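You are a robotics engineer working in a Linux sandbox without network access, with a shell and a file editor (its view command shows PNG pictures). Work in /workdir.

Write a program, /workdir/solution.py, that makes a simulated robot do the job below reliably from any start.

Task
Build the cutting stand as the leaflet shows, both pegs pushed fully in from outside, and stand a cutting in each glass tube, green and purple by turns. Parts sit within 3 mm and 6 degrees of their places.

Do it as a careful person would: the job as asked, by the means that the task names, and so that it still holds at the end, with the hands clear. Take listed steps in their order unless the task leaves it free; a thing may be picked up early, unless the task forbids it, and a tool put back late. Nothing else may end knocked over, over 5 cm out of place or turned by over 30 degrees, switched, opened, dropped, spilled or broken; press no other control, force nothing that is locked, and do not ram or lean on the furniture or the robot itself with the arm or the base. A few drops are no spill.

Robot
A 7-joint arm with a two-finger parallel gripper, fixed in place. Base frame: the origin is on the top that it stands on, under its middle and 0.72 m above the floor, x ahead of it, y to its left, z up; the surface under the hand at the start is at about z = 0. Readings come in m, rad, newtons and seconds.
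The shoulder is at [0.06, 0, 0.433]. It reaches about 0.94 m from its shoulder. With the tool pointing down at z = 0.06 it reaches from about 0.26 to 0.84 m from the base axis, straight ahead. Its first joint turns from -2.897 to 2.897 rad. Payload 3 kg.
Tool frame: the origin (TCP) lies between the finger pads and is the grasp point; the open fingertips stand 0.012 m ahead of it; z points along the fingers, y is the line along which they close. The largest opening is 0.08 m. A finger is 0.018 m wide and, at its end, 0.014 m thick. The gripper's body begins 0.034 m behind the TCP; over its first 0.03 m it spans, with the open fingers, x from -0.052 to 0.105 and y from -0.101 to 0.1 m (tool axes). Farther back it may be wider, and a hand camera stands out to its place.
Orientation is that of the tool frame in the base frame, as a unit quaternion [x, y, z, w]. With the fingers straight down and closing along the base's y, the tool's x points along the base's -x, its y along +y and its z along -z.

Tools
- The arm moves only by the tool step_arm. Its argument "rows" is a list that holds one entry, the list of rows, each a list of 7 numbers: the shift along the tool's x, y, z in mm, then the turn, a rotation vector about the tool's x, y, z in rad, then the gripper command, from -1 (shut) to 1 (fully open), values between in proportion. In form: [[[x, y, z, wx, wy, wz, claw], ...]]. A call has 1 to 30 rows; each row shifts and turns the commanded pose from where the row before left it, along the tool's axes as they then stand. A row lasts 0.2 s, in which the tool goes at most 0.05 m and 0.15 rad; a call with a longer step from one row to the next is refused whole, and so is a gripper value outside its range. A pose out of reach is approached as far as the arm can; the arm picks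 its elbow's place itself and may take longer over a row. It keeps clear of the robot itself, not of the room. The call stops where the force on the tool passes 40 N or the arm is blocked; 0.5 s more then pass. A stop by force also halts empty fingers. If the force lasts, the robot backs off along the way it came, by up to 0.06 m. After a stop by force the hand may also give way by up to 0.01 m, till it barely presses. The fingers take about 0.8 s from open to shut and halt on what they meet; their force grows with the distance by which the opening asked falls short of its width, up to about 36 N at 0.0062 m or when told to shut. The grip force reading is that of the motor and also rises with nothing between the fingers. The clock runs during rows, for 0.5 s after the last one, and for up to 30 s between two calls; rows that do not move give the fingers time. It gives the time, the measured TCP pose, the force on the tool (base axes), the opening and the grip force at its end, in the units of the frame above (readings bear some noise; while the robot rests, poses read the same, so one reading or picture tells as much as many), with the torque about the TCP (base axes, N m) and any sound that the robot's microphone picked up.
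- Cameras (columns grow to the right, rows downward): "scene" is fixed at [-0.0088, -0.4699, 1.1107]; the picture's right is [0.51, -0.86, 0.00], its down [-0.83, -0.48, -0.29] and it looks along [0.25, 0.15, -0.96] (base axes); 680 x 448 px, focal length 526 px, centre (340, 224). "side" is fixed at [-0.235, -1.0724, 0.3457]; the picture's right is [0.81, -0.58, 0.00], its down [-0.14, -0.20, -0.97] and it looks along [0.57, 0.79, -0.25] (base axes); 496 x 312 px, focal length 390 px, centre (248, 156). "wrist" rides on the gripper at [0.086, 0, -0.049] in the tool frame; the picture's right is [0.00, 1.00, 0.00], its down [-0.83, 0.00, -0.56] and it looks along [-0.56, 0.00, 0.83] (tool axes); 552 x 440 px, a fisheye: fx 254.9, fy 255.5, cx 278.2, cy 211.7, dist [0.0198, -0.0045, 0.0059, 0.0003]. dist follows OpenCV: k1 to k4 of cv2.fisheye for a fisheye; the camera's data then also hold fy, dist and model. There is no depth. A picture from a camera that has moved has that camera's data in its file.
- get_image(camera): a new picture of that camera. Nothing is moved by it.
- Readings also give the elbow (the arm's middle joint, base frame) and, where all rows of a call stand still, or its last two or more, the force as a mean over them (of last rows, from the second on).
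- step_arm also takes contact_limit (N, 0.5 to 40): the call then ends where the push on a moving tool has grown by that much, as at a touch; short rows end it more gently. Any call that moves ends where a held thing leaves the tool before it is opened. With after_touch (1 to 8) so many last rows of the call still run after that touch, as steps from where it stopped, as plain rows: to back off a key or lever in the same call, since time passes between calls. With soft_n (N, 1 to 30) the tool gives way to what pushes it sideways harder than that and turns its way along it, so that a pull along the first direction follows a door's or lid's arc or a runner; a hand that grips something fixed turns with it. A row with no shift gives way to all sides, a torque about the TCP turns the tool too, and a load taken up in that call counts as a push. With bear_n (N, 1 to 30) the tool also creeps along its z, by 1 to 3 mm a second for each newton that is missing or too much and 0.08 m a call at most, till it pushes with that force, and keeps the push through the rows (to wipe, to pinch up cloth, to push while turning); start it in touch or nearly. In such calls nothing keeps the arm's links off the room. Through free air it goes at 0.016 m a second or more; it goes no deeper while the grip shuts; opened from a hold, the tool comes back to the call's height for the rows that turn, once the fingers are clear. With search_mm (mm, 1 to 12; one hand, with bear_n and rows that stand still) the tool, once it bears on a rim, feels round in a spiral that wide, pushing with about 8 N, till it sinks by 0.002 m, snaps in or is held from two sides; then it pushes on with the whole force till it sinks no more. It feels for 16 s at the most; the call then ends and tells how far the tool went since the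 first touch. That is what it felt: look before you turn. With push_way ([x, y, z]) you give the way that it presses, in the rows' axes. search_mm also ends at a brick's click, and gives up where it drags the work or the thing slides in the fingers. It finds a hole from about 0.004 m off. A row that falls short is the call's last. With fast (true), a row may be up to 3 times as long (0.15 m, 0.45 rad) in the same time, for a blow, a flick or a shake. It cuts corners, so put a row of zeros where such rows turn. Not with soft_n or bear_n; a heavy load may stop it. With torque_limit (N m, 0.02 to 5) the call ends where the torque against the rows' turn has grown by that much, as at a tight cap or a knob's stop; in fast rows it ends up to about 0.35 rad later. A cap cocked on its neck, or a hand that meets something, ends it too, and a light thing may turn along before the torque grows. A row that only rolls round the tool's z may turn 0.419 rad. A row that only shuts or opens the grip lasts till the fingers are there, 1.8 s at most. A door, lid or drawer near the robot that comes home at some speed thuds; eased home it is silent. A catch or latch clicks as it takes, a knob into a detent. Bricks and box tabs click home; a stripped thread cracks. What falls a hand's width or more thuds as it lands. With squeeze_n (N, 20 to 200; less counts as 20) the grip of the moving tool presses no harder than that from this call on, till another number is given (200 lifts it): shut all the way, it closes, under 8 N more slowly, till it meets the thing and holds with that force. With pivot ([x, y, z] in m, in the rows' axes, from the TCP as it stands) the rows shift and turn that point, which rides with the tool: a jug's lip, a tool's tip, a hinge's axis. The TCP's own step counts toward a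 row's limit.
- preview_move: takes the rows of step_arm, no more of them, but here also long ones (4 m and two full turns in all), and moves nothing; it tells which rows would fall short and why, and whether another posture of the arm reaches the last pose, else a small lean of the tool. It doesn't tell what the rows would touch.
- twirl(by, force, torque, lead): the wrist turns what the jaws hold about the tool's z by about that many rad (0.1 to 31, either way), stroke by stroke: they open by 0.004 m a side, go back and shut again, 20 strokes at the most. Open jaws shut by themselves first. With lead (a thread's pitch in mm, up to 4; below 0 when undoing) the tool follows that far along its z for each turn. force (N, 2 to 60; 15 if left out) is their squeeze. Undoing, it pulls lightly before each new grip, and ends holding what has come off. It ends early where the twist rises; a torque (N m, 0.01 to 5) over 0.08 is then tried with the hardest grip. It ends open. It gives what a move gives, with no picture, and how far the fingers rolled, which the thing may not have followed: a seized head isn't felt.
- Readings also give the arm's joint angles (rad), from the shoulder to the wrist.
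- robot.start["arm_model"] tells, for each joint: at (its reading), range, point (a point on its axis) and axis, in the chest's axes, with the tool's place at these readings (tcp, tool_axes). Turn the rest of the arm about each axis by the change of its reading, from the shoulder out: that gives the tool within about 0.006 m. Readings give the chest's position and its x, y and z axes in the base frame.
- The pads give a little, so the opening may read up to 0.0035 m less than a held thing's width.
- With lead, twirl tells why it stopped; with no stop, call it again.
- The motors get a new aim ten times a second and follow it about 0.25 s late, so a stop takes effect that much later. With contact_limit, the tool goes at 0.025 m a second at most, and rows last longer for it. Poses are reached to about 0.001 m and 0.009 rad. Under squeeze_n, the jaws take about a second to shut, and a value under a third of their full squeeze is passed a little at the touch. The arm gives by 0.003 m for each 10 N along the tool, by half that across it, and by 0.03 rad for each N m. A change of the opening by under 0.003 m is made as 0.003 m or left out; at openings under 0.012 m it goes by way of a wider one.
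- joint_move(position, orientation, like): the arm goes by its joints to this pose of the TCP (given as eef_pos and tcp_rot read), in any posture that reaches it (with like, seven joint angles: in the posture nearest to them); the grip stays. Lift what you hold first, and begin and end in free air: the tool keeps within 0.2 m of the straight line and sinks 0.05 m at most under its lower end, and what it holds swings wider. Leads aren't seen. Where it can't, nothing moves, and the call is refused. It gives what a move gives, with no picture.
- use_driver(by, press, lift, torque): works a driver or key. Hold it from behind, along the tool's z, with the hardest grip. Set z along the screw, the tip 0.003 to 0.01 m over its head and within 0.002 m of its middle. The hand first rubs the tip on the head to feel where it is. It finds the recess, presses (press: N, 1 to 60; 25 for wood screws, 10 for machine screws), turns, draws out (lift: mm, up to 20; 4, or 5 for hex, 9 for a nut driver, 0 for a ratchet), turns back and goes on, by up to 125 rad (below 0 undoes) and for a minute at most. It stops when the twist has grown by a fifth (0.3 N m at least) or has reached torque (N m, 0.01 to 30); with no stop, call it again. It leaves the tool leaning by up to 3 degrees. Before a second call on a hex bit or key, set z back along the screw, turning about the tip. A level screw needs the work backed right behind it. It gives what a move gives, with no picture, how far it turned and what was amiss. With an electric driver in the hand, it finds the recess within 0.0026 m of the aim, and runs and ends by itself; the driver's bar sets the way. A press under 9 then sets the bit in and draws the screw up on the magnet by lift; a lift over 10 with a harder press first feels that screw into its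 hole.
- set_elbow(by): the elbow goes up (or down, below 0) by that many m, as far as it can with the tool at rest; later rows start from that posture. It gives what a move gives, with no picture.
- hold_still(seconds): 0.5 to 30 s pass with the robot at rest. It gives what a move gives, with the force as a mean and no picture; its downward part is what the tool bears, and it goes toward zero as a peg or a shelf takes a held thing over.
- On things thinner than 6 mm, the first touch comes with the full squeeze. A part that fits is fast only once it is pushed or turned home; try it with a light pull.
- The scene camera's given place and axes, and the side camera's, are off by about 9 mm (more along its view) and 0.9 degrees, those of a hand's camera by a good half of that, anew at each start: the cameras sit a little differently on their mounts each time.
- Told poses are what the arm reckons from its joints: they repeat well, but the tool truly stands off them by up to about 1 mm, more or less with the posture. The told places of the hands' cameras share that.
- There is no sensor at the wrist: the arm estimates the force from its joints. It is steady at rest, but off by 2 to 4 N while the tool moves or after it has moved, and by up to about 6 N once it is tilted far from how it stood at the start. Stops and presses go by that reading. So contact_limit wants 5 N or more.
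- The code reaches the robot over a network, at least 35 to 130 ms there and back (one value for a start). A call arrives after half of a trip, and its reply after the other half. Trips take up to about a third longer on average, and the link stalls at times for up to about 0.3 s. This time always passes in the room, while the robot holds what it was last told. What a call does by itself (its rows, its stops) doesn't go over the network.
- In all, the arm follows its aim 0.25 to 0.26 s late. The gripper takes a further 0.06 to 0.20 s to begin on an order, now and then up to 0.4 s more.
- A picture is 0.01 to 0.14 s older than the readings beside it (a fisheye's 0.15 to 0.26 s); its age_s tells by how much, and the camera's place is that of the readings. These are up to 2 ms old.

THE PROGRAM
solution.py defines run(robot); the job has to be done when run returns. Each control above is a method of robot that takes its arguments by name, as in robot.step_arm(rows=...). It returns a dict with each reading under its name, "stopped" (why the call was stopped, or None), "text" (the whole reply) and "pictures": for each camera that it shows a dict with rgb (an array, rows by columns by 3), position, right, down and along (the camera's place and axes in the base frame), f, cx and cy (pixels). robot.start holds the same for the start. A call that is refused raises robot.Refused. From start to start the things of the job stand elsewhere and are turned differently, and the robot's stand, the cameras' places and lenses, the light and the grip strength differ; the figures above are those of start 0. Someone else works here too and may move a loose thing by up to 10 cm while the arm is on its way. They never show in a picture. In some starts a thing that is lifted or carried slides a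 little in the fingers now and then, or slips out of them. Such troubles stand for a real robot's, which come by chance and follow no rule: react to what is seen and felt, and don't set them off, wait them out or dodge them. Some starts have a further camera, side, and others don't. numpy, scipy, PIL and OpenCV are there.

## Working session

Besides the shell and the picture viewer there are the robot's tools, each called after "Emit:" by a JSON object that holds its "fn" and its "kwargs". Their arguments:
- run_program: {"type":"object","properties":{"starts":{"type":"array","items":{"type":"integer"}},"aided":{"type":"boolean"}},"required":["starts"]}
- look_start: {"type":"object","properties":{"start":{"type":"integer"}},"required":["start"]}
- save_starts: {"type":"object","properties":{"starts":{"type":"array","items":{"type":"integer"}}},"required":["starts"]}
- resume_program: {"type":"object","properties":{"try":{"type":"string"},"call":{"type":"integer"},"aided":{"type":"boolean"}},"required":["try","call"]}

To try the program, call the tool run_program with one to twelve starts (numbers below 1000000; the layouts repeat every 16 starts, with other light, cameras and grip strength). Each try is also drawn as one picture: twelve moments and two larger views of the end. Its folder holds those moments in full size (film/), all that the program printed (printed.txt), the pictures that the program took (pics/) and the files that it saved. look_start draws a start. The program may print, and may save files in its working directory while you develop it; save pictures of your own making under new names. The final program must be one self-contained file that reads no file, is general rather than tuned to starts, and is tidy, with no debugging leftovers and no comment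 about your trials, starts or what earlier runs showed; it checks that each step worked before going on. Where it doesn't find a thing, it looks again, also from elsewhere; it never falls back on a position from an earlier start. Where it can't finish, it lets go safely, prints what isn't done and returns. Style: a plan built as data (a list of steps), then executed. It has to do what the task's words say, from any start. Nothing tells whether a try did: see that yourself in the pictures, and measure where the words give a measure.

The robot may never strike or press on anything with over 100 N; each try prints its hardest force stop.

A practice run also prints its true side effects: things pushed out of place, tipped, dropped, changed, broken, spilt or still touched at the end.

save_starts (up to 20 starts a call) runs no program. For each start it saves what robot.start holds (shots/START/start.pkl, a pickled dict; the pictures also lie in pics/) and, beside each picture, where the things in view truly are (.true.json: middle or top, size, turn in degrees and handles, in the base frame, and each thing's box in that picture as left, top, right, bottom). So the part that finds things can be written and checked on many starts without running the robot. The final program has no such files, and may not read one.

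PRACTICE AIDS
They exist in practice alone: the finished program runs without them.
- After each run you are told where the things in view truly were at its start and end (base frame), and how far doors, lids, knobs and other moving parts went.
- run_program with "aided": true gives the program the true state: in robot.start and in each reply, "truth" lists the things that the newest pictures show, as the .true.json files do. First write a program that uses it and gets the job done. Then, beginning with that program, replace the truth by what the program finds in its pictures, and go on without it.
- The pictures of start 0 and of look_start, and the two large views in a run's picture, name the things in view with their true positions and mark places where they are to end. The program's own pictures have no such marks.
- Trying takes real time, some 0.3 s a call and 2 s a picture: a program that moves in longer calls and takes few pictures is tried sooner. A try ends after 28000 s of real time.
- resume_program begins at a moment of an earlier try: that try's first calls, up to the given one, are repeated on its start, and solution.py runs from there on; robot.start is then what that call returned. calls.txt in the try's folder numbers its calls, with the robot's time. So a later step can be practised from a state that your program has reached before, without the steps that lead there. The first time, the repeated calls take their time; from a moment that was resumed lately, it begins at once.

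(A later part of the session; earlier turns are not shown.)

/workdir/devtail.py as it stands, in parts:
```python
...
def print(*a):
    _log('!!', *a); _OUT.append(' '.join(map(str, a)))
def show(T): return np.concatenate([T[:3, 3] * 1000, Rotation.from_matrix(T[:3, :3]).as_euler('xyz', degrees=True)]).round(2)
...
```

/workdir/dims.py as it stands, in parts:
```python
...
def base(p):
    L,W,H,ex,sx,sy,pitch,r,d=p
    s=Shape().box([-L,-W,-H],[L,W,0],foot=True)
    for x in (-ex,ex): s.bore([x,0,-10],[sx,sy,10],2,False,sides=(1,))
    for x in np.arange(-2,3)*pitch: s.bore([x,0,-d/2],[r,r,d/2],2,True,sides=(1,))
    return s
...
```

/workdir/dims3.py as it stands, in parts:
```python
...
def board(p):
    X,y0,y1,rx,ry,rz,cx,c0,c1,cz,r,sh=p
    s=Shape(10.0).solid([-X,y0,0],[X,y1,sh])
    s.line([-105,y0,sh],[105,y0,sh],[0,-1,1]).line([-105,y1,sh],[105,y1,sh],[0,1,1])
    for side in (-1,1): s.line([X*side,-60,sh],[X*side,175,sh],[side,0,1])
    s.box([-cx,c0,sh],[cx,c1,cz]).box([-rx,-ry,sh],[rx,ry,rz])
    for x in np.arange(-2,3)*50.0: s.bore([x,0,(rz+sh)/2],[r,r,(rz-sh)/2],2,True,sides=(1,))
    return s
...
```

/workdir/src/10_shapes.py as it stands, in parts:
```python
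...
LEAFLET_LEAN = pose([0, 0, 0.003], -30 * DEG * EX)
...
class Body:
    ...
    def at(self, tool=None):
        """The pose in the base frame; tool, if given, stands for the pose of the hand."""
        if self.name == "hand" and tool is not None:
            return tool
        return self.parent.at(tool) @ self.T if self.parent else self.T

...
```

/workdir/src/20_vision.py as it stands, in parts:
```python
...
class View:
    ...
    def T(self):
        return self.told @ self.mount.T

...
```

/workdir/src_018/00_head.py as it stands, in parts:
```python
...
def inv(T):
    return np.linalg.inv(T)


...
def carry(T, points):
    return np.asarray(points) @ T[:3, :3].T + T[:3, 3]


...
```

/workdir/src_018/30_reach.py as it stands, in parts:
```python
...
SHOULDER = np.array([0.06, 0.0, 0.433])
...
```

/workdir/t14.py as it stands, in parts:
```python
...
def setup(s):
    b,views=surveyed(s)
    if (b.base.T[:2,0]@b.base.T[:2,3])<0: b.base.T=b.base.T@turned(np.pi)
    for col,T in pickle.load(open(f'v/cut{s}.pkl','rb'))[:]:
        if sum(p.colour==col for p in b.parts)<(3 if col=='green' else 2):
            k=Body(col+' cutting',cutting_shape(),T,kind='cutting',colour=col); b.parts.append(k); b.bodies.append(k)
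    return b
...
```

```bash
cd /workdir && cat src/80* src/90*
```

```text
# ---------------------------------------------------------------- building the stand

# A mouth that a part's tips have to get into, in mm: how far before the part's place it lies, how far before it the
# part is lined up, how far past it the part is then sent, how far past it a tip must get to count as in, and the play
# in the two directions across the way. Where the play is least, the tries are set off along a spiral with this stride.
Gate = collections.namedtuple("Gate", "mouth hover plunge passed play stride tries")
PECKS = [0.6 * np.sqrt(k) * heading(2.4 * k)[:2] for k in [0, *range(20)]]
PEG_TILT = spot(24, 0, 0) @ pose(turn=3 * DEG * EY) @ spot(-24, 0, 0)       # head up, as the end leans under the push
PEG_OUT = 1.2 * MM      # a peg that stands out farther is pressed again


def posed(goal, tips, shifts, lead):
    """The goal, turned and shifted so that its tips are off by these shifts; the leading tip exactly so."""
    points = carry(goal, tips)
    span = points[-1] - points[0]
    turn = np.cross(span, shifts[-1] - shifts[0]) / max(span @ span, 1e-9)
    return pose(points[lead] + shifts[lead], turn) @ pose(-points[lead]) @ goal


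def seat_of(step, kind, base):
    """The poses in which a part fills a step's place, and the way there, in the base frame."""
    if kind == "peg":
        turns = pose(turn=np.outer(np.arange(4) * np.pi / 2, EX))
    else:
        turns = turned(np.arange(0, 360, 15 if kind == "tube" else 180) * DEG)

    def rigid(grip):
        return base @ step.place @ turns, np.zeros(len(turns))

    def dropped(grip):
        """A cutting is let go with the fingers over the tube's rim, and best with its wide leaves across the stand."""
        low = grip.T[2, 3] / MM - fingertip(np.arccos(-grip.T[2, 2]) / DEG)
        ups, yaws = (a.ravel() for a in np.meshgrid(max(TUBE_LENGTH + 2 - low, 0) + np.array([0, 25]),
                                                    np.arange(24) * 15 * DEG - np.arctan2(-grip.T[0, 1], grip.T[1, 1])))
        return base @ step.place @ pose(np.outer(ups * MM, EZ), np.outer(yaws, EZ)), ups / 40 + 1.5 * np.sin(yaws) ** 2

    return Seat(dropped if kind == "cutting" else rigid, list(np.array(step.way) * MM @ base[:3, :3].T))


@functools.lru_cache(None)
def pushes():
    """Poses of the shut hand, in a peg's axes, in which a fingertip lies against its head."""
    found, fingers = [], np.array(list(itertools.product((-9.5, 9.5), (-14, 14), [12]))) * MM
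    for yaw, tilt, roll in itertools.product(range(0, 360, 90), range(-15, 61, 15), steps(45, 15)):
        T = pose(turn=-tilt * DEG * EY) @ frame((0, 0, 0), -EZ, heading(yaw * DEG))
        corners = carry(T, fingers)
        T = moved(T, np.array([-16 + 10 * min(tilt * DEG, 0), 0, -3.5 * (tilt <= 0)]) * MM - corners[np.argmax(corners[:, 0])] * [1, 0, 1])
        found.append(Grip(pose(turn=roll * DEG * EX) @ T, 0.0, 0.0, 0.0))
    return found


class Builder(Handler):
    """The actions that the plan is made of."""

    def __init__(self, bench):
        super().__init__(bench)
        self.origins = {}       # where the things that may be slid aside stood at first
        self.fumbles = 0        # how often the part in the hand has failed to go in

    def survey(self, step):
        self.bench.survey()

    def make_room(self, step):
        """Slides the base or the tray a little away from the robot if it stands too near for the hand to work there."""
        self.tidy_up()
        body = getattr(self.bench, step.part)
        if body not in self.origins:
            self.origins[body] = self.bench.levelled(body)
        for _ in range(2):
            slide = Planner(self.bench, body).elbow_room(self.origins[body], step.place)
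            if slide:
                self.drag(body, slide)
                self.tidy_up()

    def occupant(self, step):
        """The part that has been put at a step's place, if any."""
        return next((part for part, home in self.homes.items()
                     if part.name == step.part and np.linalg.norm((home - step.place)[:3, 3]) < 0.015), None)

    def misses(self, goal):
        """How far the held part's tips are from where they'd be at a goal, in the base's axes."""
        tips = np.array(TIPS[self.part.kind]) * MM
        return carry(inv(self.stand) @ self.part.at(), tips) - carry(goal, tips)

    def tool_for(self, goal):
        """The tool's pose that has the held part at a goal in the base's axes."""
        return self.base.T @ goal @ inv(self.part.T)

    def line_up_at(self, goal, lead, axis, tolerances):
        """Brings the held part to a goal in free air, till the picture shows its leading tip there."""
        tip, axes = np.array(TIPS[self.part.kind][lead]) * MM, self.base.T[:3, :3]
        for _ in range(3):
            self.arm.land(self.tool_for(goal), carry(self.part.T, tip), axes @ axis, tolerances @ axes.T)
            self.measure()
            note("  before", self.misses(goal).ravel() / MM)  # dev
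            if np.linalg.norm(tolerances @ self.misses(goal)[lead]) < 1.6:
                break

    def feed(self, goal, axis, gate, aside):
        """Gets the held part's tips through a gate, one after the other. aside keeps where each of them went in."""
        tips = np.array(TIPS[self.part.kind]) * MM
        across = np.array([v for v in np.eye(3) if abs(v @ axis) < 0.5])
        tolerances = across / (0.55 * MM * np.array(gate.play))[:, None]
        strides = np.equal(gate.play, min(gate.play)) * gate.stride * MM
        stroke, centres = (gate.hover + gate.plunge) * MM, aside.copy()
        pecks, waiting = [iter(PECKS[:gate.tries]) for _ in tips], np.ones(len(tips), bool)
        while waiting.any():
            lead = np.argmin(np.linalg.norm(carry(self.part.T, tips), axis=1) + ~waiting)
            peck = next(pecks[lead], None)
            if peck is None:
                raise Trouble(f"the {self.part.name} doesn't go in")
            aside[lead] = centres[lead] + strides * peck @ across
            heights = (gate.mouth + gate.hover) * MM + stroke * np.where(waiting, np.arange(len(tips)) != lead, -1)
            before = posed(goal, tips, aside + np.outer(heights, axis), lead)
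            note("  gate", gate.mouth, "tip", lead, aside[lead] / MM)  # dev
            self.line_up_at(before, lead, axis, tolerances)
            self.glide([moved(self.arm.aim, -stroke * self.base.T[:3, :3] @ axis)], 7)
            self.measure()
            note("  inside", self.misses(moved(goal, gate.mouth * MM * axis)).ravel() / MM)  # dev
            waiting = self.misses(goal) @ axis > (gate.mouth - gate.passed) * MM

    def send_home(self, goal, axis, gates):
        """Feeds the held part through the gates, and on to its goal as far as it goes without force."""
        tips = np.array(TIPS[self.part.kind]) * MM
        aside = np.zeros_like(tips)
        if self.part.kind == "tube":
            self.line_up_at(moved(goal, (CUP_DEPTH + TOP_SEAT + RAIL_THICK + 5) * MM * EZ), 0, axis, np.array([EX, EY]) / (0.6 * MM))
            self.sink((self.base.T @ goal)[2, 3])
            return
        for gate in gates:
            self.feed(goal, axis, gate, aside)
        if self.part.kind == "cutting":
            sunk = self.glide([moved(self.arm.aim, -(self.misses(goal)[0] @ axis) * EZ)], 7)
            if not sunk and self.misses(goal)[0] @ axis > 0.02:
                raise Trouble("the cutting doesn't go down its tube")
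        for _ in range(3 * (self.part.kind not in ("peg", "cutting"))):
            if (self.misses(goal) @ axis).max() < 1.5 * MM:
                break
            self.arm.aim = blend(self.arm.aim, self.arm.T, 0.4)
            self.glide([self.tool_for(posed(goal, tips, aside, 0))], 7)
            self.measure()
            note("  home", self.misses(goal).ravel() / MM)  # dev

    def install(self, step):
        """Puts a part in its place, unless one sits there already."""
        self.tidy_up()
        if self.occupant(step):
            self.inspect(self.occupant(step), step)
            return
        if self.part and self.fumbles > (self.part.kind not in ("peg", "cutting")):
            self.park()
        self.fumbles *= self.part is not None
        kind = next(part.kind for part in self.bench.parts if part.name == step.part)
        if self.base not in self.bench.bodies and not self.bench.search(self.base):
            raise Trouble("the stand is nowhere to be seen")
        put = self.bring(step.part, seat_of(step, kind, self.base.T))
        part, goal, way = self.part, inv(self.base.T) @ put.goal, np.array(step.way) * MM
        self.bench.go(put.q)
        self.find_stand()
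        self.fumbles += 1
        self.way_out = [self.tool_for(moved(goal, shift)) for shift in way[::-1]]
        self.glide(self.way_out[::-1], 10)
        axis = unit(way[-1])
        raised = (goal - step.place)[:3, 3] @ axis / MM
        tilt = step.place @ PEG_TILT @ inv(step.place) if kind == "peg" else np.eye(4)
        self.send_home(tilt @ goal, axis, [gate._replace(mouth=gate.mouth - raised) for gate in step.gates])
        self.release(put.retreat, self.base)
        self.homes[part] = moved(goal, -raised * MM * axis)
        self.leave()
        self.inspect(part, step)

    def sight(self, part, axis):
        """Measures a part on the stand, which may stand out along an axis; gives its match."""
        home, bench, views = self.homes[part], self.bench, []
        for _ in range(3):
            if views or part.kind in ("peg", "cutting"):
                bench.go(bench.vantage(bench.outline(part), 0.2, views, steep=0.3, stem=EZ if part.kind == "cutting" else None))
            self.find_stand()
            views.append(self.view)
            if part.kind == "cutting":
                part.T, changes = home, twirls(range(0, 50, 5))
                part.T = home @ changes[likeness(part, changes, views).argmax()]
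                match = fit_cutting(part, views, bench.bodies, spread([4, 4, 6], [4, 4, 30]))
            else:
                part.T, outs = home, inv(home) @ pose(np.outer(np.arange(25) * MM, axis)) @ home
                match, _ = track(part, home, PLAY[part.kind], outs, views, bench.bodies)
            note("  sight", part.name, match, show(inv(home) @ part.T))  # dev
            if match.share > 0.55 and match.count >= 10 and len(views) > (part.kind == "cutting"):
                return
        raise self.lose(part, "doesn't show on the stand")

    def inspect(self, part, step):
        """Makes sure that a part sits in its place."""
        axis = unit(step.way[-1])
        self.sight(part, axis)
        tips = np.array(TIPS[part.kind]) * MM
        off = carry(part.T, tips) - carry(self.homes[part], tips)
        if part.kind == "peg":
            self.press(part, step)
        elif part.kind == "cutting":
            mouth = carry(part.T, (TUBE_LENGTH - 3) * MM * EZ) - step.place[:3, 3]
            if np.linalg.norm(mouth[:2]) > (TUBE_RADIUS + 2) * MM or off[0] @ axis > 0.04:
                raise self.lose(part, "isn't in its tube")
        elif np.linalg.norm(off, axis=1).max() > 2.2 * MM:
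            del self.homes[part]
            raise Trouble(f"the {part.name} doesn't sit right")

    def press(self, peg, step):
        """Pushes a peg fully in with a fingertip. A head that hangs before the rail's end is lifted on the way."""
        axis = unit(step.way[-1])
        for beyond in (6, 8, 10, None):
            out = (peg.T - step.place)[:3, 3] @ axis
            note("  peg out", out / MM)  # dev
            if out < PEG_OUT:
                return
            start = [(out + 0.008) * axis + height * EZ for height in (0.035, 0)]
            seat = Seat(lambda grip: ([self.base.T @ step.place], [0.0]), list(start @ self.base.T[:3, :3].T))
            push, put = Planner(self.bench, peg).best_put(pushes(), seat)
            if put is None or beyond is None:
                break
            self.come(put.q, 0.0)
            self.find_stand()
            up = (out > 0.011) * 0.003 * EZ
            shifts = start + [(out - 0.003) * axis, (out - 0.004) * axis + up, up - beyond * MM * axis]
            tools = [self.base.T @ moved(step.place, shift) @ push.T for shift in shifts]
            self.way_out = tools[1::-1]
            self.glide(tools, 10)
            self.leave()
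            self.sight(peg, axis)
        raise Trouble("the peg doesn't go fully in")


# ---------------------------------------------------------------- the plan

# A step: what it's called, its action, the part, the part's place in the base's axes, the way there as shifts in mm,
# and the gates on that way.
Step = collections.namedtuple("Step", "text action part place way gates", defaults=[None] * 4)


def snug(mouth, play):
    """The gate of a wooden joint."""
    return Gate(mouth, 3.5, 5, 2.5, play, min(play), 20)


LOCK_RAIL = [Step("peg fully in its end", Builder.install, "peg", spot(side * 123.9, 0, PEG_HEIGHT, 90 + 90 * side),
                  [(side * 34, 0, 35), (side * 34, 0, 0)],
                  [Gate(24, 4, 12, 3.5, (0.9, 0.9), 1.5, 7), Gate(14, 3, 16, 4, (0.9, 0.9), 0.9, 5)])
             for side in (1, -1)]
STAND_CUTTINGS = [Step(f"{colour} cutting in tube {tube + 1}", Builder.install, f"{colour} cutting",
                       spot(-HOLES[tube], 0, 4 - CUP_DEPTH), [(0, 0, 135)], [Gate(TUBE_LENGTH - 4, 12, 20, 10, (4, 4), 5, 6)])
                  for tube, colour in enumerate(("green", "purple", "green", "purple", "green"))]

# The stages in their order; within a stage, a step that fails is tried again after the others.
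PLAN = [
    [Step("survey of the table", Builder.survey)],
    [Step("room round the base", Builder.make_room, "base", [(-170, 0), (0, 0), (170, 0)])],
    [Step("end in the base", Builder.install, "end", spot(x, 0, 0), [(0, 0, 50)], [snug(TENON, (0.6, 0.6))])
     for x in (END_AT, -END_AT)],
    [Step("room round the tray", Builder.make_room, "tray", [(-112, -92), (-67, -92), (-40, 0), (40, 0), (-40, 87), (40, 87)])],
    [Step("lower rail on the ends", Builder.install, "lower rail", spot(0, 0, LOW_SEAT + 5), [(0, 0, 105)],
          [snug(END_TOP - LOW_SEAT, (0.55, 3)), snug(TOP_SEAT - LOW_SEAT, (2, 0.45))])],
    [Step("top rail on the ends", Builder.install, "top rail", spot(0, 0, TOP_SEAT + 5), [(0, 0, 63)],
          [snug(END_TOP - TOP_SEAT, (0.55, 1.5))])],
    LOCK_RAIL,
    [Step(f"tube {tube + 1} in the stand", Builder.install, "tube", spot(-x, 0, -CUP_DEPTH), [(0, 0, 135)], [])
     for tube, x in enumerate(HOLES)],
    STAND_CUTTINGS,
    LOCK_RAIL + STAND_CUTTINGS,
]
TRIES = 5


def work_through(stage, builder):
    """Carries out the steps of a stage; gives those that failed for good."""
    queue, failed = collections.deque((step, 1) for step in stage), []
    while queue:
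        step, tries = queue.popleft()
        checkpoint(builder, step)  # dev
        try:
            step.action(builder, step)
        except builder.arm.mishaps as trouble:
            isinstance(trouble, Trouble) or print(_tb.format_exc())  # dev
            print(f"{step.text}: {trouble}")
            if tries < TRIES:
                queue.append((step, tries + 1))
            else:
                failed.append(step)
    return failed


def run(robot):
    builder = Builder(Bench(Arm(robot)))
    for index, stage in enumerate(PLAN):
        failed = work_through(stage, builder)
        if failed:
            builder.let_go()
            undone = failed + [step for later in PLAN[index + 1:-1] for step in later]
            print("Not done: " + "; ".join(step.text for step in undone))
            break
    else:
        print("The stand is built, with a cutting in each tube.")
```

```bash
cd /workdir && nproc && free -g | head -2 && cat dev.py t24.py t14.py t22.py t31.py mkres.py top.py; ls runs
```

```text
2
               total        used        free      shared  buff/cache   available
Mem:               3           0           2           0           1           3
import glob,pickle,sys,json,time
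_src=''.join(open(f).read() for f in sorted(glob.glob('/workdir/src/*.py')))
exec(compile(_src,'solution_dev','exec'))
from sheet import sheet
from PIL import Image
np.set_printoptions(precision=3,suppress=True,linewidth=170)
def draw(view,bodies,others=(),zoom=2,gain=1.0,flip=True,crop=None):
    im=cv2.resize(np.clip(view.rgb*gain,0,255).astype(np.uint8),None,fx=zoom,fy=zoom,interpolation=cv2.INTER_CUBIC)
    for b in bodies:
        P=view.edges(b,list(bodies)+list(others))
        held=b.chain()[-1].name=='hand'
        if getattr(b,'colour',None) is not None:
            P=np.array([[0,0,z] for z in range(0,158,6)]+[[0,y,132] for y in (-34,-22,-10,10,22,34)])*MM
            P=np.repeat(carry(b.at(view.tool),P)[:,None],5,1)
        if not len(P): continue
        uv=(view.project(P)+.5)*zoom-.5
        for u in uv[:,2]:
            if np.abs(u).max()<1e4: cv2.circle(im,tuple(int(x*16) for x in u),12 if zoom>1 else 6,(255,0,0) if held or getattr(b,'colour',None) else (0,255,0),-1,cv2.LINE_AA,4)
    if crop is not None: im=im[crop[1]*zoom:crop[3]*zoom,crop[0]*zoom:crop[2]*zoom]
    return im[::-1,::-1] if flip and view.dist is not None else im
def toolof(o):
    T=pose(o['eef_pos']); T[:3,:3]=Rotation.from_quat(o['tcp_rot']).as_matrix(); return T
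def P(x,y,z,yaw): return pose([x,y,z],[0,0,yaw*DEG])
def show(T): return np.concatenate([T[:3,3]*1000,Rotation.from_matrix(T[:3,:3]).as_euler('xyz',degrees=True)]).round(2)
def orth(view,T,xr,yr,res,grid=10,gain=1.0):
    """plane z=0 of pose T; ranges in mm; y up"""
    from PIL import ImageDraw
    xs=np.arange(xr[0],xr[1],res);ys=np.arange(yr[1],yr[0],-res)
    X,Y=np.meshgrid(xs,ys)
    uv=view.project(carry(T,np.stack([X,Y,0*X],-1)*MM)).astype(np.float32)
    im=np.clip(cv2.remap(view.rgb,uv[...,0],uv[...,1],cv2.INTER_CUBIC)*gain,0,255).astype(np.uint8)
    if grid:
        I=Image.fromarray(im);D=ImageDraw.Draw(I,'RGBA')
        for x in np.arange(np.ceil(xr[0]/grid)*grid,xr[1],grid):
            c=(x-xr[0])/res; D.line([(c,0),(c,len(ys))],fill=(0,255,255,45)); D.text((c+1,0),f'{x:.0f}',fill=(255,255,0))
        for y in np.arange(np.ceil(yr[0]/grid)*grid,yr[1],grid):
            c=(yr[1]-y)/res; D.line([(0,c),(len(xs),c)],fill=(0,255,255,45)); D.text((0,c),f'{y:.0f}',fill=(255,255,0))
        im=np.array(I)
    return im
def true_bodies(s):
    from util import truth
    t=truth(s); g=lambda n:[x for x in t if x['name']==n]
    out={}
    b=g('cutting stand base')[0]; out['base']=Body('base',base_shape(),P(*b['centre'][:2],.022,b['yaw']))
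    lo=np.array(g('lower rail')[0]['centre']); 
    if g('top rail'): y=unit((np.array(g('top rail')[0]['centre'])-lo)*[1,1,0])
    else: y=unit((lo-np.array(b['centre']))*[1,1,0])
    yw=g('lower rail')[0]['yaw']
    if heading((yw+90)*DEG)@y<0: yw+=180
    T=P(lo[0],lo[1],0,yw); out['tray']=Body('tray',tray_shape(),T)
    out['low']=Body('low',rail_shape(40.6),T@pose([0,0,.02])); out['top']=Body('top',rail_shape(28.8),T@pose([0,.087,.02]))
    for k,x in enumerate((5,85)): out[f'end{k}']=Body('end',end_shape(),T@P(x*MM,-.09,.026,90))
    for k,x in enumerate((-112,-67)): out[f'peg{k}']=Body('peg',peg_shape(),T@P(x*MM,-.0926,.015,90))
    tb=np.array([x['centre'] for x in g('glass tube')]); c=tb.mean(0); x=unit(tb[-1]-tb[0])
    if x@(c-lo)<0: x=-x
    T=frame([c[0],c[1],0],EZ,x); out['board']=Body('board',board_shape(),T)
    for k in range(5):
        out[f'tube{k}']=Body('tube',tube_shape(),T@pose([(k-2)*.05,0,.008]))
    return out
def records(run):
    f=open(sorted(glob.glob(f'/workdir/runs/{run}*/rec.pkl'))[0],'rb'); out=[]
    while True:
        try: out.append(pickle.load(f))
        except Exception: return out
class EndOfReplay(BaseException): pass
class Replay:
    class Refused(Exception): pass
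    def __init__(s,run,stop=None):
        s.L=records(run); s.start=s.L[0][2]; s.n=0; s.stop=stop
    def __getattr__(s,name):
        def call(**kw):
            s.n+=1
            if s.n>=len(s.L) or (s.stop and s.n>s.stop): raise EndOfReplay()
            n,k,o=s.L[s.n]
            if n!=name: print('DIVERGED at',s.n,n,name); raise EndOfReplay()
            if isinstance(o,str): raise s.Refused(o)
            return o
        return call
RUNS={0:'005_start0',7:'005_start7',**{s:f'006_start{s}' for s in (1,2,3,4,5,6,8)},**{s:f'007_start{s}' for s in range(9,16)}}
class PicArm(Arm):
    """plays back only the pictures of a run"""
    def __init__(s,run):
        s.L=records(run)
        class R: start=s.L[0][2]; Refused=Trouble
        Arm.__init__(s,R)
        s.pics={c:[o for n,k,o in s.L[1:] if n=='get_image' and k['camera']==c] for c in ('wrist','scene')}
        s.prev={id(o):p for (_,_,p),(n,k,o) in zip(s.L,s.L[1:])}
    def glide(s,*a,**k): return True
    def look(s,camera='wrist'):
        o=s.pics[camera].pop(0); r=o
        while 'eef_pos' not in r: r=s.prev[id(r)]
        s._note(r); v=s._view(camera,o['pictures'][camera]); s.hand.T=v.tool; return v
class PicBench(Bench):
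    def look_at(s,*a,**k): return s.arm.look()
def surveyed(s):
    """bench with saved survey result and the survey's views"""
    b=PicBench(PicArm(RUNS[s])); a=b.arm
    T,M=pickle.load(open(f'/workdir/v/survey{s}.pkl','rb'))
    for n in T: getattr(b,n).T=T[n]
    for k in M: a.mounts[k].T=M[k]
    for x in (b.board,b.tray,b.base): b.bodies+=b.group(x)
    b.bodies+=[b.leaflet,b.counter]; b.counter.ride(None)
    views=[a.look() for _ in range(len(a.pics['wrist']))]
    a.look('scene'); views.append(a.look('scene'))
    return b,views
def tile(ims,cols):
    h=max(i.shape[0] for i in ims); w=max(i.shape[1] for i in ims)
    out=np.zeros((h*-(-len(ims)//cols),w*cols,3),np.uint8)
    for k,i in enumerate(ims): out[k//cols*h:k//cols*h+i.shape[0],k%cols*w:k%cols*w+i.shape[1]]=i
    return out
def save(im,name): Image.fromarray(np.ascontiguousarray(im)).save(f'/workdir/v/{name}.png')
def note(*a): pass
SHAPES={'table':table_shape,'mounting':mounting_shape,'board':board_shape,'tray':tray_shape,'base':base_shape,'leaflet':leaflet_shape,'counter':counter_shape,
 'lower rail':lambda:rail_shape(40.6),'top rail':lambda:rail_shape(28.8),'end':end_shape,'peg':peg_shape,'tube':tube_shape,'green cutting':cutting_shape,'purple cutting':cutting_shape}
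def notes(run):
    f=open(sorted(glob.glob(f'/workdir/runs/{run}*/notes.pkl'))[0],'rb'); out=[]
    while True:
        try: out.append(pickle.load(f))
        except Exception: return out
@functools.lru_cache(2)
def run_data(run): return records(run),notes(run)
def view_at(run,n,mounts):
    L,_=run_data(run)
    while L[n][0]!='get_image': n-=1
    m=n
    while isinstance(L[m][2],str) or 'eef_pos' not in L[m][2]: m-=1
    cam=L[n][1]['camera']; mt=Mount(); mt.T=mounts.get(cam,np.eye(4))
    return View(L[n][2]['pictures'][cam],mt,toolof(L[m][2]),round(L[m][2]['width'],3))
def state_at(run,n,first=True):
    """view of the picture at or before call n, and the bodies as noted first at or after n"""
    L,N=run_data(run); c=[x for x in N if x[0]>=n]; st=c[0][2] if first else [x for x in c if x[0]==c[0][0]][-1][2]
    v=view_at(run,n,st['mounts']); hand=Body('hand',None,v.tool); B=[]
    for name,kind,col,W,T,par in st['bodies']:
        if name not in SHAPES: continue
        b=Body(name,SHAPES[name](),W,kind=kind,colour=col); b.par=par
        if par=='hand': b.parent=hand; b.T=T
        B.append(b)
    for b in B:
        if b.par and b.par!='hand': b.ride([x for x in B if x.name==b.par][0])
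    return v,B
from dev import *
def bench_at(run,n):
    L,N=run_data(run); st=[x for x in N if x[0]<=n][-1][2]
    m=n
    while isinstance(L[m][2],str) or 'eef_pos' not in L[m][2]: m-=1
    class R: start=dict(L[m][2]); Refused=Trouble
    R.start['pictures']=L[0][2]['pictures']
    arm=Arm(R); arm.first={c:View(p,arm.mounts[c],toolof(L[0][2]),.08) for c,p in L[0][2]['pictures'].items()}
    bench=Bench(arm); w=Builder(bench)
    for k,T in st['mounts'].items(): arm.mounts[k].T=T
    pool=[bench.board,bench.tray,bench.base,bench.leaflet,bench.counter]+bench.parts+bench.bodies
    by={'hand':arm.hand,'board':bench.board,'tray':bench.tray,'base':bench.base,None:None}
    every=[]; bench.bodies=[]
    for (name,kind,col,W,T,par),known in zip(st['bodies'],st['known']):
        c=[b for b in pool if b.name==name]
        if c: b=c[0]; pool.remove(b)
        else: b=Body(name,cutting_shape(),kind=kind,colour=col); bench.parts.append(b)
        b.T,b.parent=T,by[par]; every.append(b)
        if known: bench.bodies.append(b)
        if par=='hand': w.part=b
    arm.opening=st['opening']; w.anchor=st['anchor']; w.way_out=st['way_out']
    if st['grip']: w.grip=Grip(*st['grip'])
    for k,T in st['homes']: w.homes[every[k]]=T
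    return w
if __name__=='__main__':
    w=bench_at('013_start4',574); b=w.bench; L,_=run_data('013_start4')
    for n in range(568,575): print(n,show(toolof(L[n][2])),np.array(L[n][2]['joint angles']),L[n][2]['stopped'])
    q=np.array(L[569][2]['joint angles']); room=b.room(); loads=b.loads()
    print(show(forward(q)[0]), room.arm_gap(q[None],loads), room.load_gap(forward(q[None])[0],loads))
    step=PLAN[5][3]; put=w.plan_put(seat_of(step,'tube',b.base.T)); print(put.q, show(forward(put.q)[0]))
    print(room.arm_gap(put.q[None],loads), room.load_gap(forward(put.q[None])[0],loads))
    print(list(itertools.islice(room.routes(q,put.q,loads),2)))
from dev import *
def setup(s):
    b,views=surveyed(s)
    if (b.base.T[:2,0]@b.base.T[:2,3])<0: b.base.T=b.base.T@turned(np.pi)
    for col,T in pickle.load(open(f'v/cut{s}.pkl','rb'))[:]:
        if sum(p.colour==col for p in b.parts)<(3 if col=='green' else 2):
            k=Body(col+' cutting',cutting_shape(),T,kind='cutting',colour=col); b.parts.append(k); b.bodies.append(k)
    return b
tl=lambda X:round(np.degrees(np.arccos(-X[2,2])))
def dry(b,quiet=False,upto=None):
    w=Builder(b)
    for step in [x for st in PLAN[:-1] for x in st if x.part]:
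        t=time.time()
        if step.action is Builder.make_room:
            body=getattr(b,step.part); sl=Planner(b,body).elbow_room(b.levelled(body),step.place)
            if sl: print('  ',step.text,show(inv(body.T)@sl.goal)[[0,1,5]],show(sl.grip.T),round(sl.cost,1),round(time.time()-t,1)); body.T=sl.goal
            continue
        if upto and step.part.endswith(upto): break
        loose=[p for p in b.parts if p.name==step.part and p not in w.homes]
        seat=seat_of(step,loose[0].kind,b.base.T); tag=''; put=None
        for k in range(3):
            try: r,direct=w.choose(loose,seat)
            except Trouble: r=None; break
            p=r.part
            if direct: put=Planner(b,p).best_put([r.grip],seat)[1]; break
            pl=Planner(b,p); pp=pl.best_put([r.grip],pl.parking())[1]; tag+=f'PARK({r.cost:.1f}) '; p.parent=None; p.T=pp.goal
        if not put: print('  ',step.text,tag,'NONE',round(time.time()-t,1)); p=loose[0]; p.parent=b.base; p.T=step.place; w.homes[p]=p.T; continue
        if tag or not quiet or r.cost>8: print('  ',step.text,tag,round(r.cost,1),'grip',(r.grip.T[:3,3]*1e3).round(),round(r.grip.width*1e3),'tilt',tl(p.at()@r.grip.T),tl(put.goal@r.grip.T),'cam',(put.goal@r.grip.T)[2,0].round(1),'lift',len(r.lift),'put',round(put.cost,1),show(inv(b.base.T)@put.goal)[[2,5]],round(time.time()-t,1),'s',flush=True)
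        p.parent=b.base; p.put(put.goal)
        if p.kind=='cutting': p.T[2,3]=-.001
        w.homes[p]=p.T
        if p.kind=='peg':
            axis=unit(step.way[-1]); start=[.018*axis+h*EZ for h in (.035,0)]
            push,put=Planner(b,p).best_put(pushes(),Seat(lambda grip: ([b.base.T @ step.place], [0.0]), list(start @ b.base.T[:3, :3].T)))
            if not quiet or not put or put.cost>5: print('   press',put and (round(put.cost,1),tl(push.T),round(yaw_of(push.T)/DEG)))
if __name__=='__main__':
  for s in map(int,sys.argv[1:]):
    b=setup(s); print('start',s); dry(b)
from t14 import *
for s in map(int,sys.argv[1:]):
    b=setup(s); print('start',s,show(b.base.T)); dry(b,True)
from t14 import *
from top import top
ims=[]
for s in map(int,sys.argv[1:]):
    b=setup(s); A=b.board.T@turned(np.pi/2)
    im=top(b,xr=(-110,440),yr=(-290,290),res=1.6,label=str(s),axes=A)
    sh=carry(inv(A),SHOULDER); d=unit(sh[:2]-[.1,0]); cv2.arrowedLine(im,(40,300),(int(40-d[1]*30),int(300-d[0]*30)),(255,0,0),2)
    cv2.putText(im,'%.2f'%np.linalg.norm(sh[:2]-[.1,0]),(5,340),0,.5,(255,0,0),1)
    for c in b.parts:
        if c.kind=='cutting':
            T=inv(A)@c.at()
            for z in (0,.13):
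                p=carry(T,[0,0,z])*1e3; cv2.putText(im,'%d'%p[2],(int((290-p[1])/1.6)+4,int((440-p[0])/1.6)+4),0,.4,(255,0,0),1)
    ims.append(im)
save(tile(ims,4),'ov')
"""python mkres.py run n extra.py : dev build that restores the bench as noted at call n, then runs go(worker) of extra.py"""
import sys,pickle,base64,subprocess,glob
run,n,extra=sys.argv[1],int(sys.argv[2]),sys.argv[3]
f=open(sorted(glob.glob(f'/workdir/runs/{run}*/notes.pkl'))[0],'rb'); N=[]
while True:
    try: N.append(pickle.load(f))
    except Exception: break
st=[x for x in N if x[0]<=n][-1]
print('state from note',st[0],st[1])
code=f'''
import base64 as _b64
_STATE=_pickle.loads(_b64.b64decode({base64.b64encode(pickle.dumps(st[2]))!r}))
'''+open('/workdir/restore.py').read()+open(extra).read()
open('/tmp/extra_res.py','w').write(code)
subprocess.run(['/workdir/build.sh','dev','/tmp/extra_res.py'])
from dev import *
def top(b,extra=(),xr=(-250,900),yr=(-750,750),res=3.2,label='',axes=np.eye(4)):
    W,H=int((yr[1]-yr[0])/res),int((xr[1]-xr[0])/res); im=np.full((H,W,3),235,np.uint8)
    px=lambda p:np.stack([(yr[1]-p[...,1]*1e3)/res,(xr[1]-p[...,0]*1e3)/res],-1)
    cols={'mounting':(90,90,90),'leaflet':(200,200,255),'counter':(150,130,110),'tray':(190,190,150),'board':(210,180,130),'base':(120,70,30),'rail':(160,100,40),'end':(230,120,0),'peg':(255,0,0),'tube':(0,180,255),'hand':(0,0,0)}
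    items=[]
    for x in list(b.bodies)+list(extra):
        if x.kind=='table': continue
        for m,a,h in zip(*placed((inv(axes)@x.at())[None],x.shape)):
            c=m+(np.array(list(itertools.product((-1,1),repeat=3)))*h)@a.T
            items.append((c[:,2].max() if x.kind not in('leaflet','counter') else -1,c,x))
    for z,c,x in sorted(items,key=lambda e:e[0]):
        hull=cv2.convexHull((px(c)*16).clip(-1e6,1e6).astype(np.int32)); col=cols.get(x.kind,(0,160,0) if x.colour=='green' else (160,0,160))
        if x.kind!='hand': cv2.fillPoly(im,[hull],col,cv2.LINE_AA,4)
        cv2.polylines(im,[hull],True,(0,0,0) if x.kind!='hand' else (255,0,0),1,cv2.LINE_AA,4)
    cv2.putText(im,label,(5,20),0,.7,(255,0,0),2)
    return im
if __name__=='__main__':
    from t14 import setup
    save(tile([top(setup(int(s)),label=s) for s in sys.argv[1:]],3),'ov')
002_start0
003_start7
004_start0
005_start0
005_start7
006_start1
006_start2
006_start3
006_start4
006_start5
006_start6
006_start8
007_start10
007_start11
007_start12
007_start13
007_start14
007_start15
007_start9
008_start14
008_start3
008_start5
008_start7
009_start14
010_start14
011_start14
012_start14
013_start4
013_start5
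013_start7
013_start9
014_start9
015_start12
015_start14
015_start4
015_start9
016_start14
016_start20
016_start25
016_start30
016_start9
017_start1
017_start12
017_start14
017_start4
017_start5
017_start7
017_start9
018_start0
018_start12
018_start4
018_start8
018_start9
019_start8
020_start9
021_start1
021_start12
021_start5
021_start9
022_start1
022_start12
022_start5
023_start17
023_start21
023_start9
024_start0
024_start1
024_start14
024_start4
024_start5
024_start7
024_start8
024_start9
```

```bash
cd /workdir && python t31.py 2 6 11 3 10 13 15 0 && python -c "
from PIL import Image; print(Image.open('/workdir/v/ov.png').size)"
```

```text
(1448, 686)
```

View /workdir/v/ov.png

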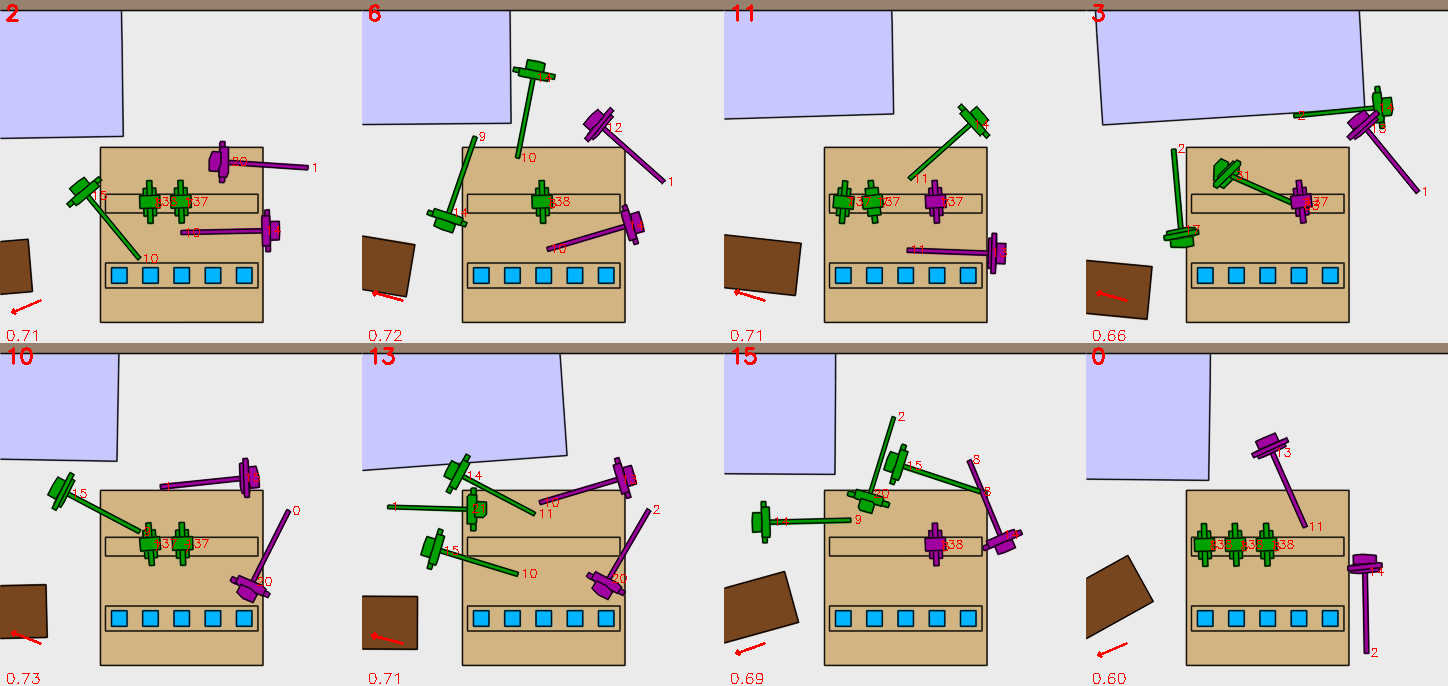

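```bash
cd /workdir && (time python t22.py 2 6 11 3 > /tmp/a.txt 2>&1 &) ; time python t22.py 10 13 15 > /tmp/b.txt 2>&1; sleep 20; cat /tmp/a.txt /tmp/b.txt
```

```text
start 2 [ 240.64 -280.48   21.88   -0.03   -0.05  -88.57]
   room round the tray [37.14 19.61 18.  ] [  0.   -90.2   27.05 180.    15.     0.  ] 0.6 0.3
   peg fully in its end PARK(4.9)  3.9 grip [-14.   0.   7.] 14 tilt 0 0 cam -0.0 lift 2 put 3.0 [84.3  0. ] 0.7 s
   purple cutting in tube 2 PARK(16.3)  2.6 grip [  5.  -2. 112.] 5 tilt 25 60 cam -0.9 lift 2 put 2.1 [ 19.19 159.34] 2.5 s
   purple cutting in tube 4  NONE 0.6
   green cutting in tube 5 PARK(5.0)  2.7 grip [  4.  -1. 111.] 5 tilt 10 75 cam -1.0 lift 2 put 2.6 [ 18.41 139.87] 1.8 s
start 6 [313.97 352.58  22.16   0.09  -0.03  81.78]
   purple cutting in tube 2 PARK(5.5)  3.8 grip [ -4.   2. 111.] 5 tilt 10 75 cam -1.0 lift 2 put 3.8 [ 43.41 -17.77] 6.3 s
   green cutting in tube 3 PARK(3.8)  3.7 grip [  4.  -1. 111.] 5 tilt 10 75 cam -1.0 lift 2 put 3.7 [ 43.41 153.08] 2.7 s
   purple cutting in tube 4  NONE 0.5
   green cutting in tube 5 PARK(4.1)  3.3 grip [ -4.   2. 111.] 5 tilt 10 75 cam -1.0 lift 2 put 3.3 [18.41 85.13] 1.6 s
start 11 [319.26 380.78  22.48  -0.03   0.08  85.86]
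   purple cutting in tube 2 PARK(5.8)  2.4 grip [ -0.  -8. 114.] 5 tilt 25 60 cam -0.9 lift 2 put 1.8 [ 17.45 -29.43] 3.4 s
   purple cutting in tube 4  NONE 0.5
start 3 [349.51 313.58  22.41  -0.16  -0.02  84.61]
   green cutting in tube 1  9.3 grip [ -8.   5. 120.] 5 tilt 18 105 cam 1.0 lift 3 put 4.1 [ 28.42 118.56] 0.2 s
   green cutting in tube 3 PARK(3.5)  3.4 grip [ -3.   3. 111.] 5 tilt 10 75 cam -1.0 lift 2 put 3.2 [ 18.41 132.01] 2.3 s
   green cutting in tube 5  NONE 0.6
start 10 [ 398.74 -341.25   23.36    0.08    0.07    3.64]
   purple cutting in tube 4  NONE 0.7
start 13 [341.4  350.71  21.16  -0.25   0.14  89.63]
   purple cutting in tube 2 PARK(6.5)  3.7 grip [  4.  -2. 111.] 5 tilt 10 75 cam -1.0 lift 2 put 3.7 [ 18.41 -82.14] 2.6 s
   purple cutting in tube 4  NONE 0.6
   green cutting in tube 5 PARK(5.0)  2.6 grip [  4.   1. 111.] 5 tilt 10 75 cam -1.0 lift 2 put 2.5 [  18.41 -134.33] 1.3 s
start 15 [ 212.68 -322.7    23.51   -0.06    0.25  -74.52]
   room round the base [-29.44  29.95 -24.  ] [ 20.   0.   8. 180.   0. -90.] 1.0 0.0
   room round the tray [36.12 21.43 24.  ] [ 30.   -90.2   27.05 180.    15.     0.  ] 1.0 0.2
   peg fully in its end PARK(6.6)  2.2 grip [-17.   0.   9.] 14 tilt 15 15 cam -0.3 lift 2 put 1.2 [84.3 -0. ] 0.6 s
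   purple cutting in tube 4  NONE 0.6
real	0m19.335s
user	0m18.564s
sys	0m0.702s

real	0m37.735s
user	0m36.360s
sys	0m1.125s
```

```bash
cd /workdir && cat > t43.py <<'EOF'
from t14 import *
def hard(s):
    """bench with only the one hard cutting left, tubes gone"""
    b=setup(s)
    for p in b.parts:
        if p.kind in('tube',) : b.bodies.remove(p)
    cs=[c for c in b.parts if c.kind=='cutting']
    B=inv(b.board.T)
    want={2:(75,68),6:(55,55),11:(80,40),3:(110,260),10:(140,110),13:(140,110),15:(128,180)}[s]
    c=min(cs,key=lambda c:np.linalg.norm(carry(B@c.at(),[0,0,.07])[:2]*1e3-want))
    for o in cs:
        if o is not c: b.bodies.remove(o)
    return b,c
if __name__=='__main__':
  for s in (2,6,11,3,10,13,15):
    b,c=hard(s); B=inv(b.board.T)
    print(s,c.name,'shoulder in board',(carry(B,SHOULDER)*1e3).round(),'base',show(B@b.base.T)[[0,1,5]].round(),'leaflet',show(B@b.leaflet.T)[[0,1,5]].round())
    for z in (0,.06,.12,.157):
        p=carry(c.at(),[0,0,z]); print('    ',z,(carry(B,p)*1e3).round(1),'dist %.3f horiz %.3f'%(np.linalg.norm(p-SHOULDER),np.linalg.norm((p-SHOULDER)[:2])), (carry(inv(b.leaflet.T@inv(LEAFLET_LEAN)),p)*1e3).round() if s==3 else '')
    print('     y axis',(B@c.at())[:3,1].round(2))
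EOF
python t43.py
```

```text
2 purple cutting shoulder in board [-650. -192.  433.] base [-380.    5.    5.] leaflet [-303.  219.    1.]
     0 [-0.9 68.6 10.4] dist 0.817 horiz 0.699 
     0.06 [59.  69.8 12.2] dist 0.865 horiz 0.755 
     0.12 [119.   71.   13.9] dist 0.914 horiz 0.812 
     0.157 [156.   71.8  15. ] dist 0.945 horiz 0.847 
     y axis [ 0.03 -0.94 -0.34]
6 purple cutting shoulder in board [-697.  292.  432.] base [-349.   30.   -9.] leaflet [-262.  242.    1.]
     0 [ 5.9 41.7 10.6] dist 0.857 horiz 0.745 
     0.06 [63.4 58.8 12.4] dist 0.899 horiz 0.795 
     0.12 [120.9  75.9  14.1] dist 0.943 horiz 0.845 
     0.157 [156.3  86.4  15.2] dist 0.972 horiz 0.877 
     y axis [-0.27  0.86  0.44]
11 purple cutting shoulder in board [-680.  299.  432.] base [-309.   25.   -6.] leaflet [-229.  252.    2.]
     0 [ 2.5 40.6 11.7] dist 0.842 horiz 0.729 
     0.06 [62.4 38.4 12.5] dist 0.892 horiz 0.787 
     0.12 [122.4  36.1  13.2] dist 0.943 horiz 0.844 
     0.157 [159.4  34.7  13.7] dist 0.975 horiz 0.880 
     y axis [-0.03 -0.89 -0.46]
3 green cutting shoulder in board [-640.  276.  433.] base [-327.  -15.   -5.] leaflet [-54. 254.   4.]
     0 [ 42.2 255.3   2.2] dist 0.807 horiz 0.682 [97. -5.  0.]
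     0.06 [101.7 261.2   8. ] dist 0.855 horiz 0.742 [156.  -2.   6.]
     0.12 [161.1 267.1  13.9] dist 0.904 horiz 0.801 [216.  -0.  12.]
     0.157 [197.7 270.7  17.5] dist 0.935 horiz 0.838 [253.   1.  16.]
     y axis [-0.12  0.95  0.29]
10 purple cutting shoulder in board [-681.  364.  429.] base [-354.    9.    1.] leaflet [-314.  255.   -1.]
     0 [171.1 172.4   0.6] dist 0.973 horiz 0.871 
     0.06 [144.4 119.4   9.7] dist 0.957 horiz 0.859 
     0.12 [117.7  66.5  18.8] dist 0.946 horiz 0.850 
     0.157 [101.3  33.8  24.5] dist 0.940 horiz 0.847 
     y axis [ 0.85 -0.36  0.37]
13 purple cutting shoulder in board [-691.  275.  433.] base [-340.   -6.   -0.] leaflet [-172.  245.    4.]
     0 [168.3 173.8   2.4] dist 0.967 horiz 0.865 
     0.06 [138.4 122.4  10.6] dist 0.944 horiz 0.843 
     0.12 [108.5  71.   18.8] dist 0.924 horiz 0.825 
     0.157 [90.1 39.3 23.8] dist 0.913 horiz 0.816 
     y axis [ 0.82 -0.41  0.4 ]
15 purple cutting shoulder in board [-641. -152.  431.] base [-316.   -2.   16.] leaflet [-323.  232.   -0.]
     0 [101.4 252.8   8.1] dist 0.945 horiz 0.845 
     0.06 [124.5 197.5  10.8] dist 0.940 horiz 0.840 
     0.12 [147.5 142.1  13.5] dist 0.939 horiz 0.840 
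     0.157 [161.7 108.   15.2] dist 0.940 horiz 0.842 
     y axis [0.86 0.38 0.34]
```

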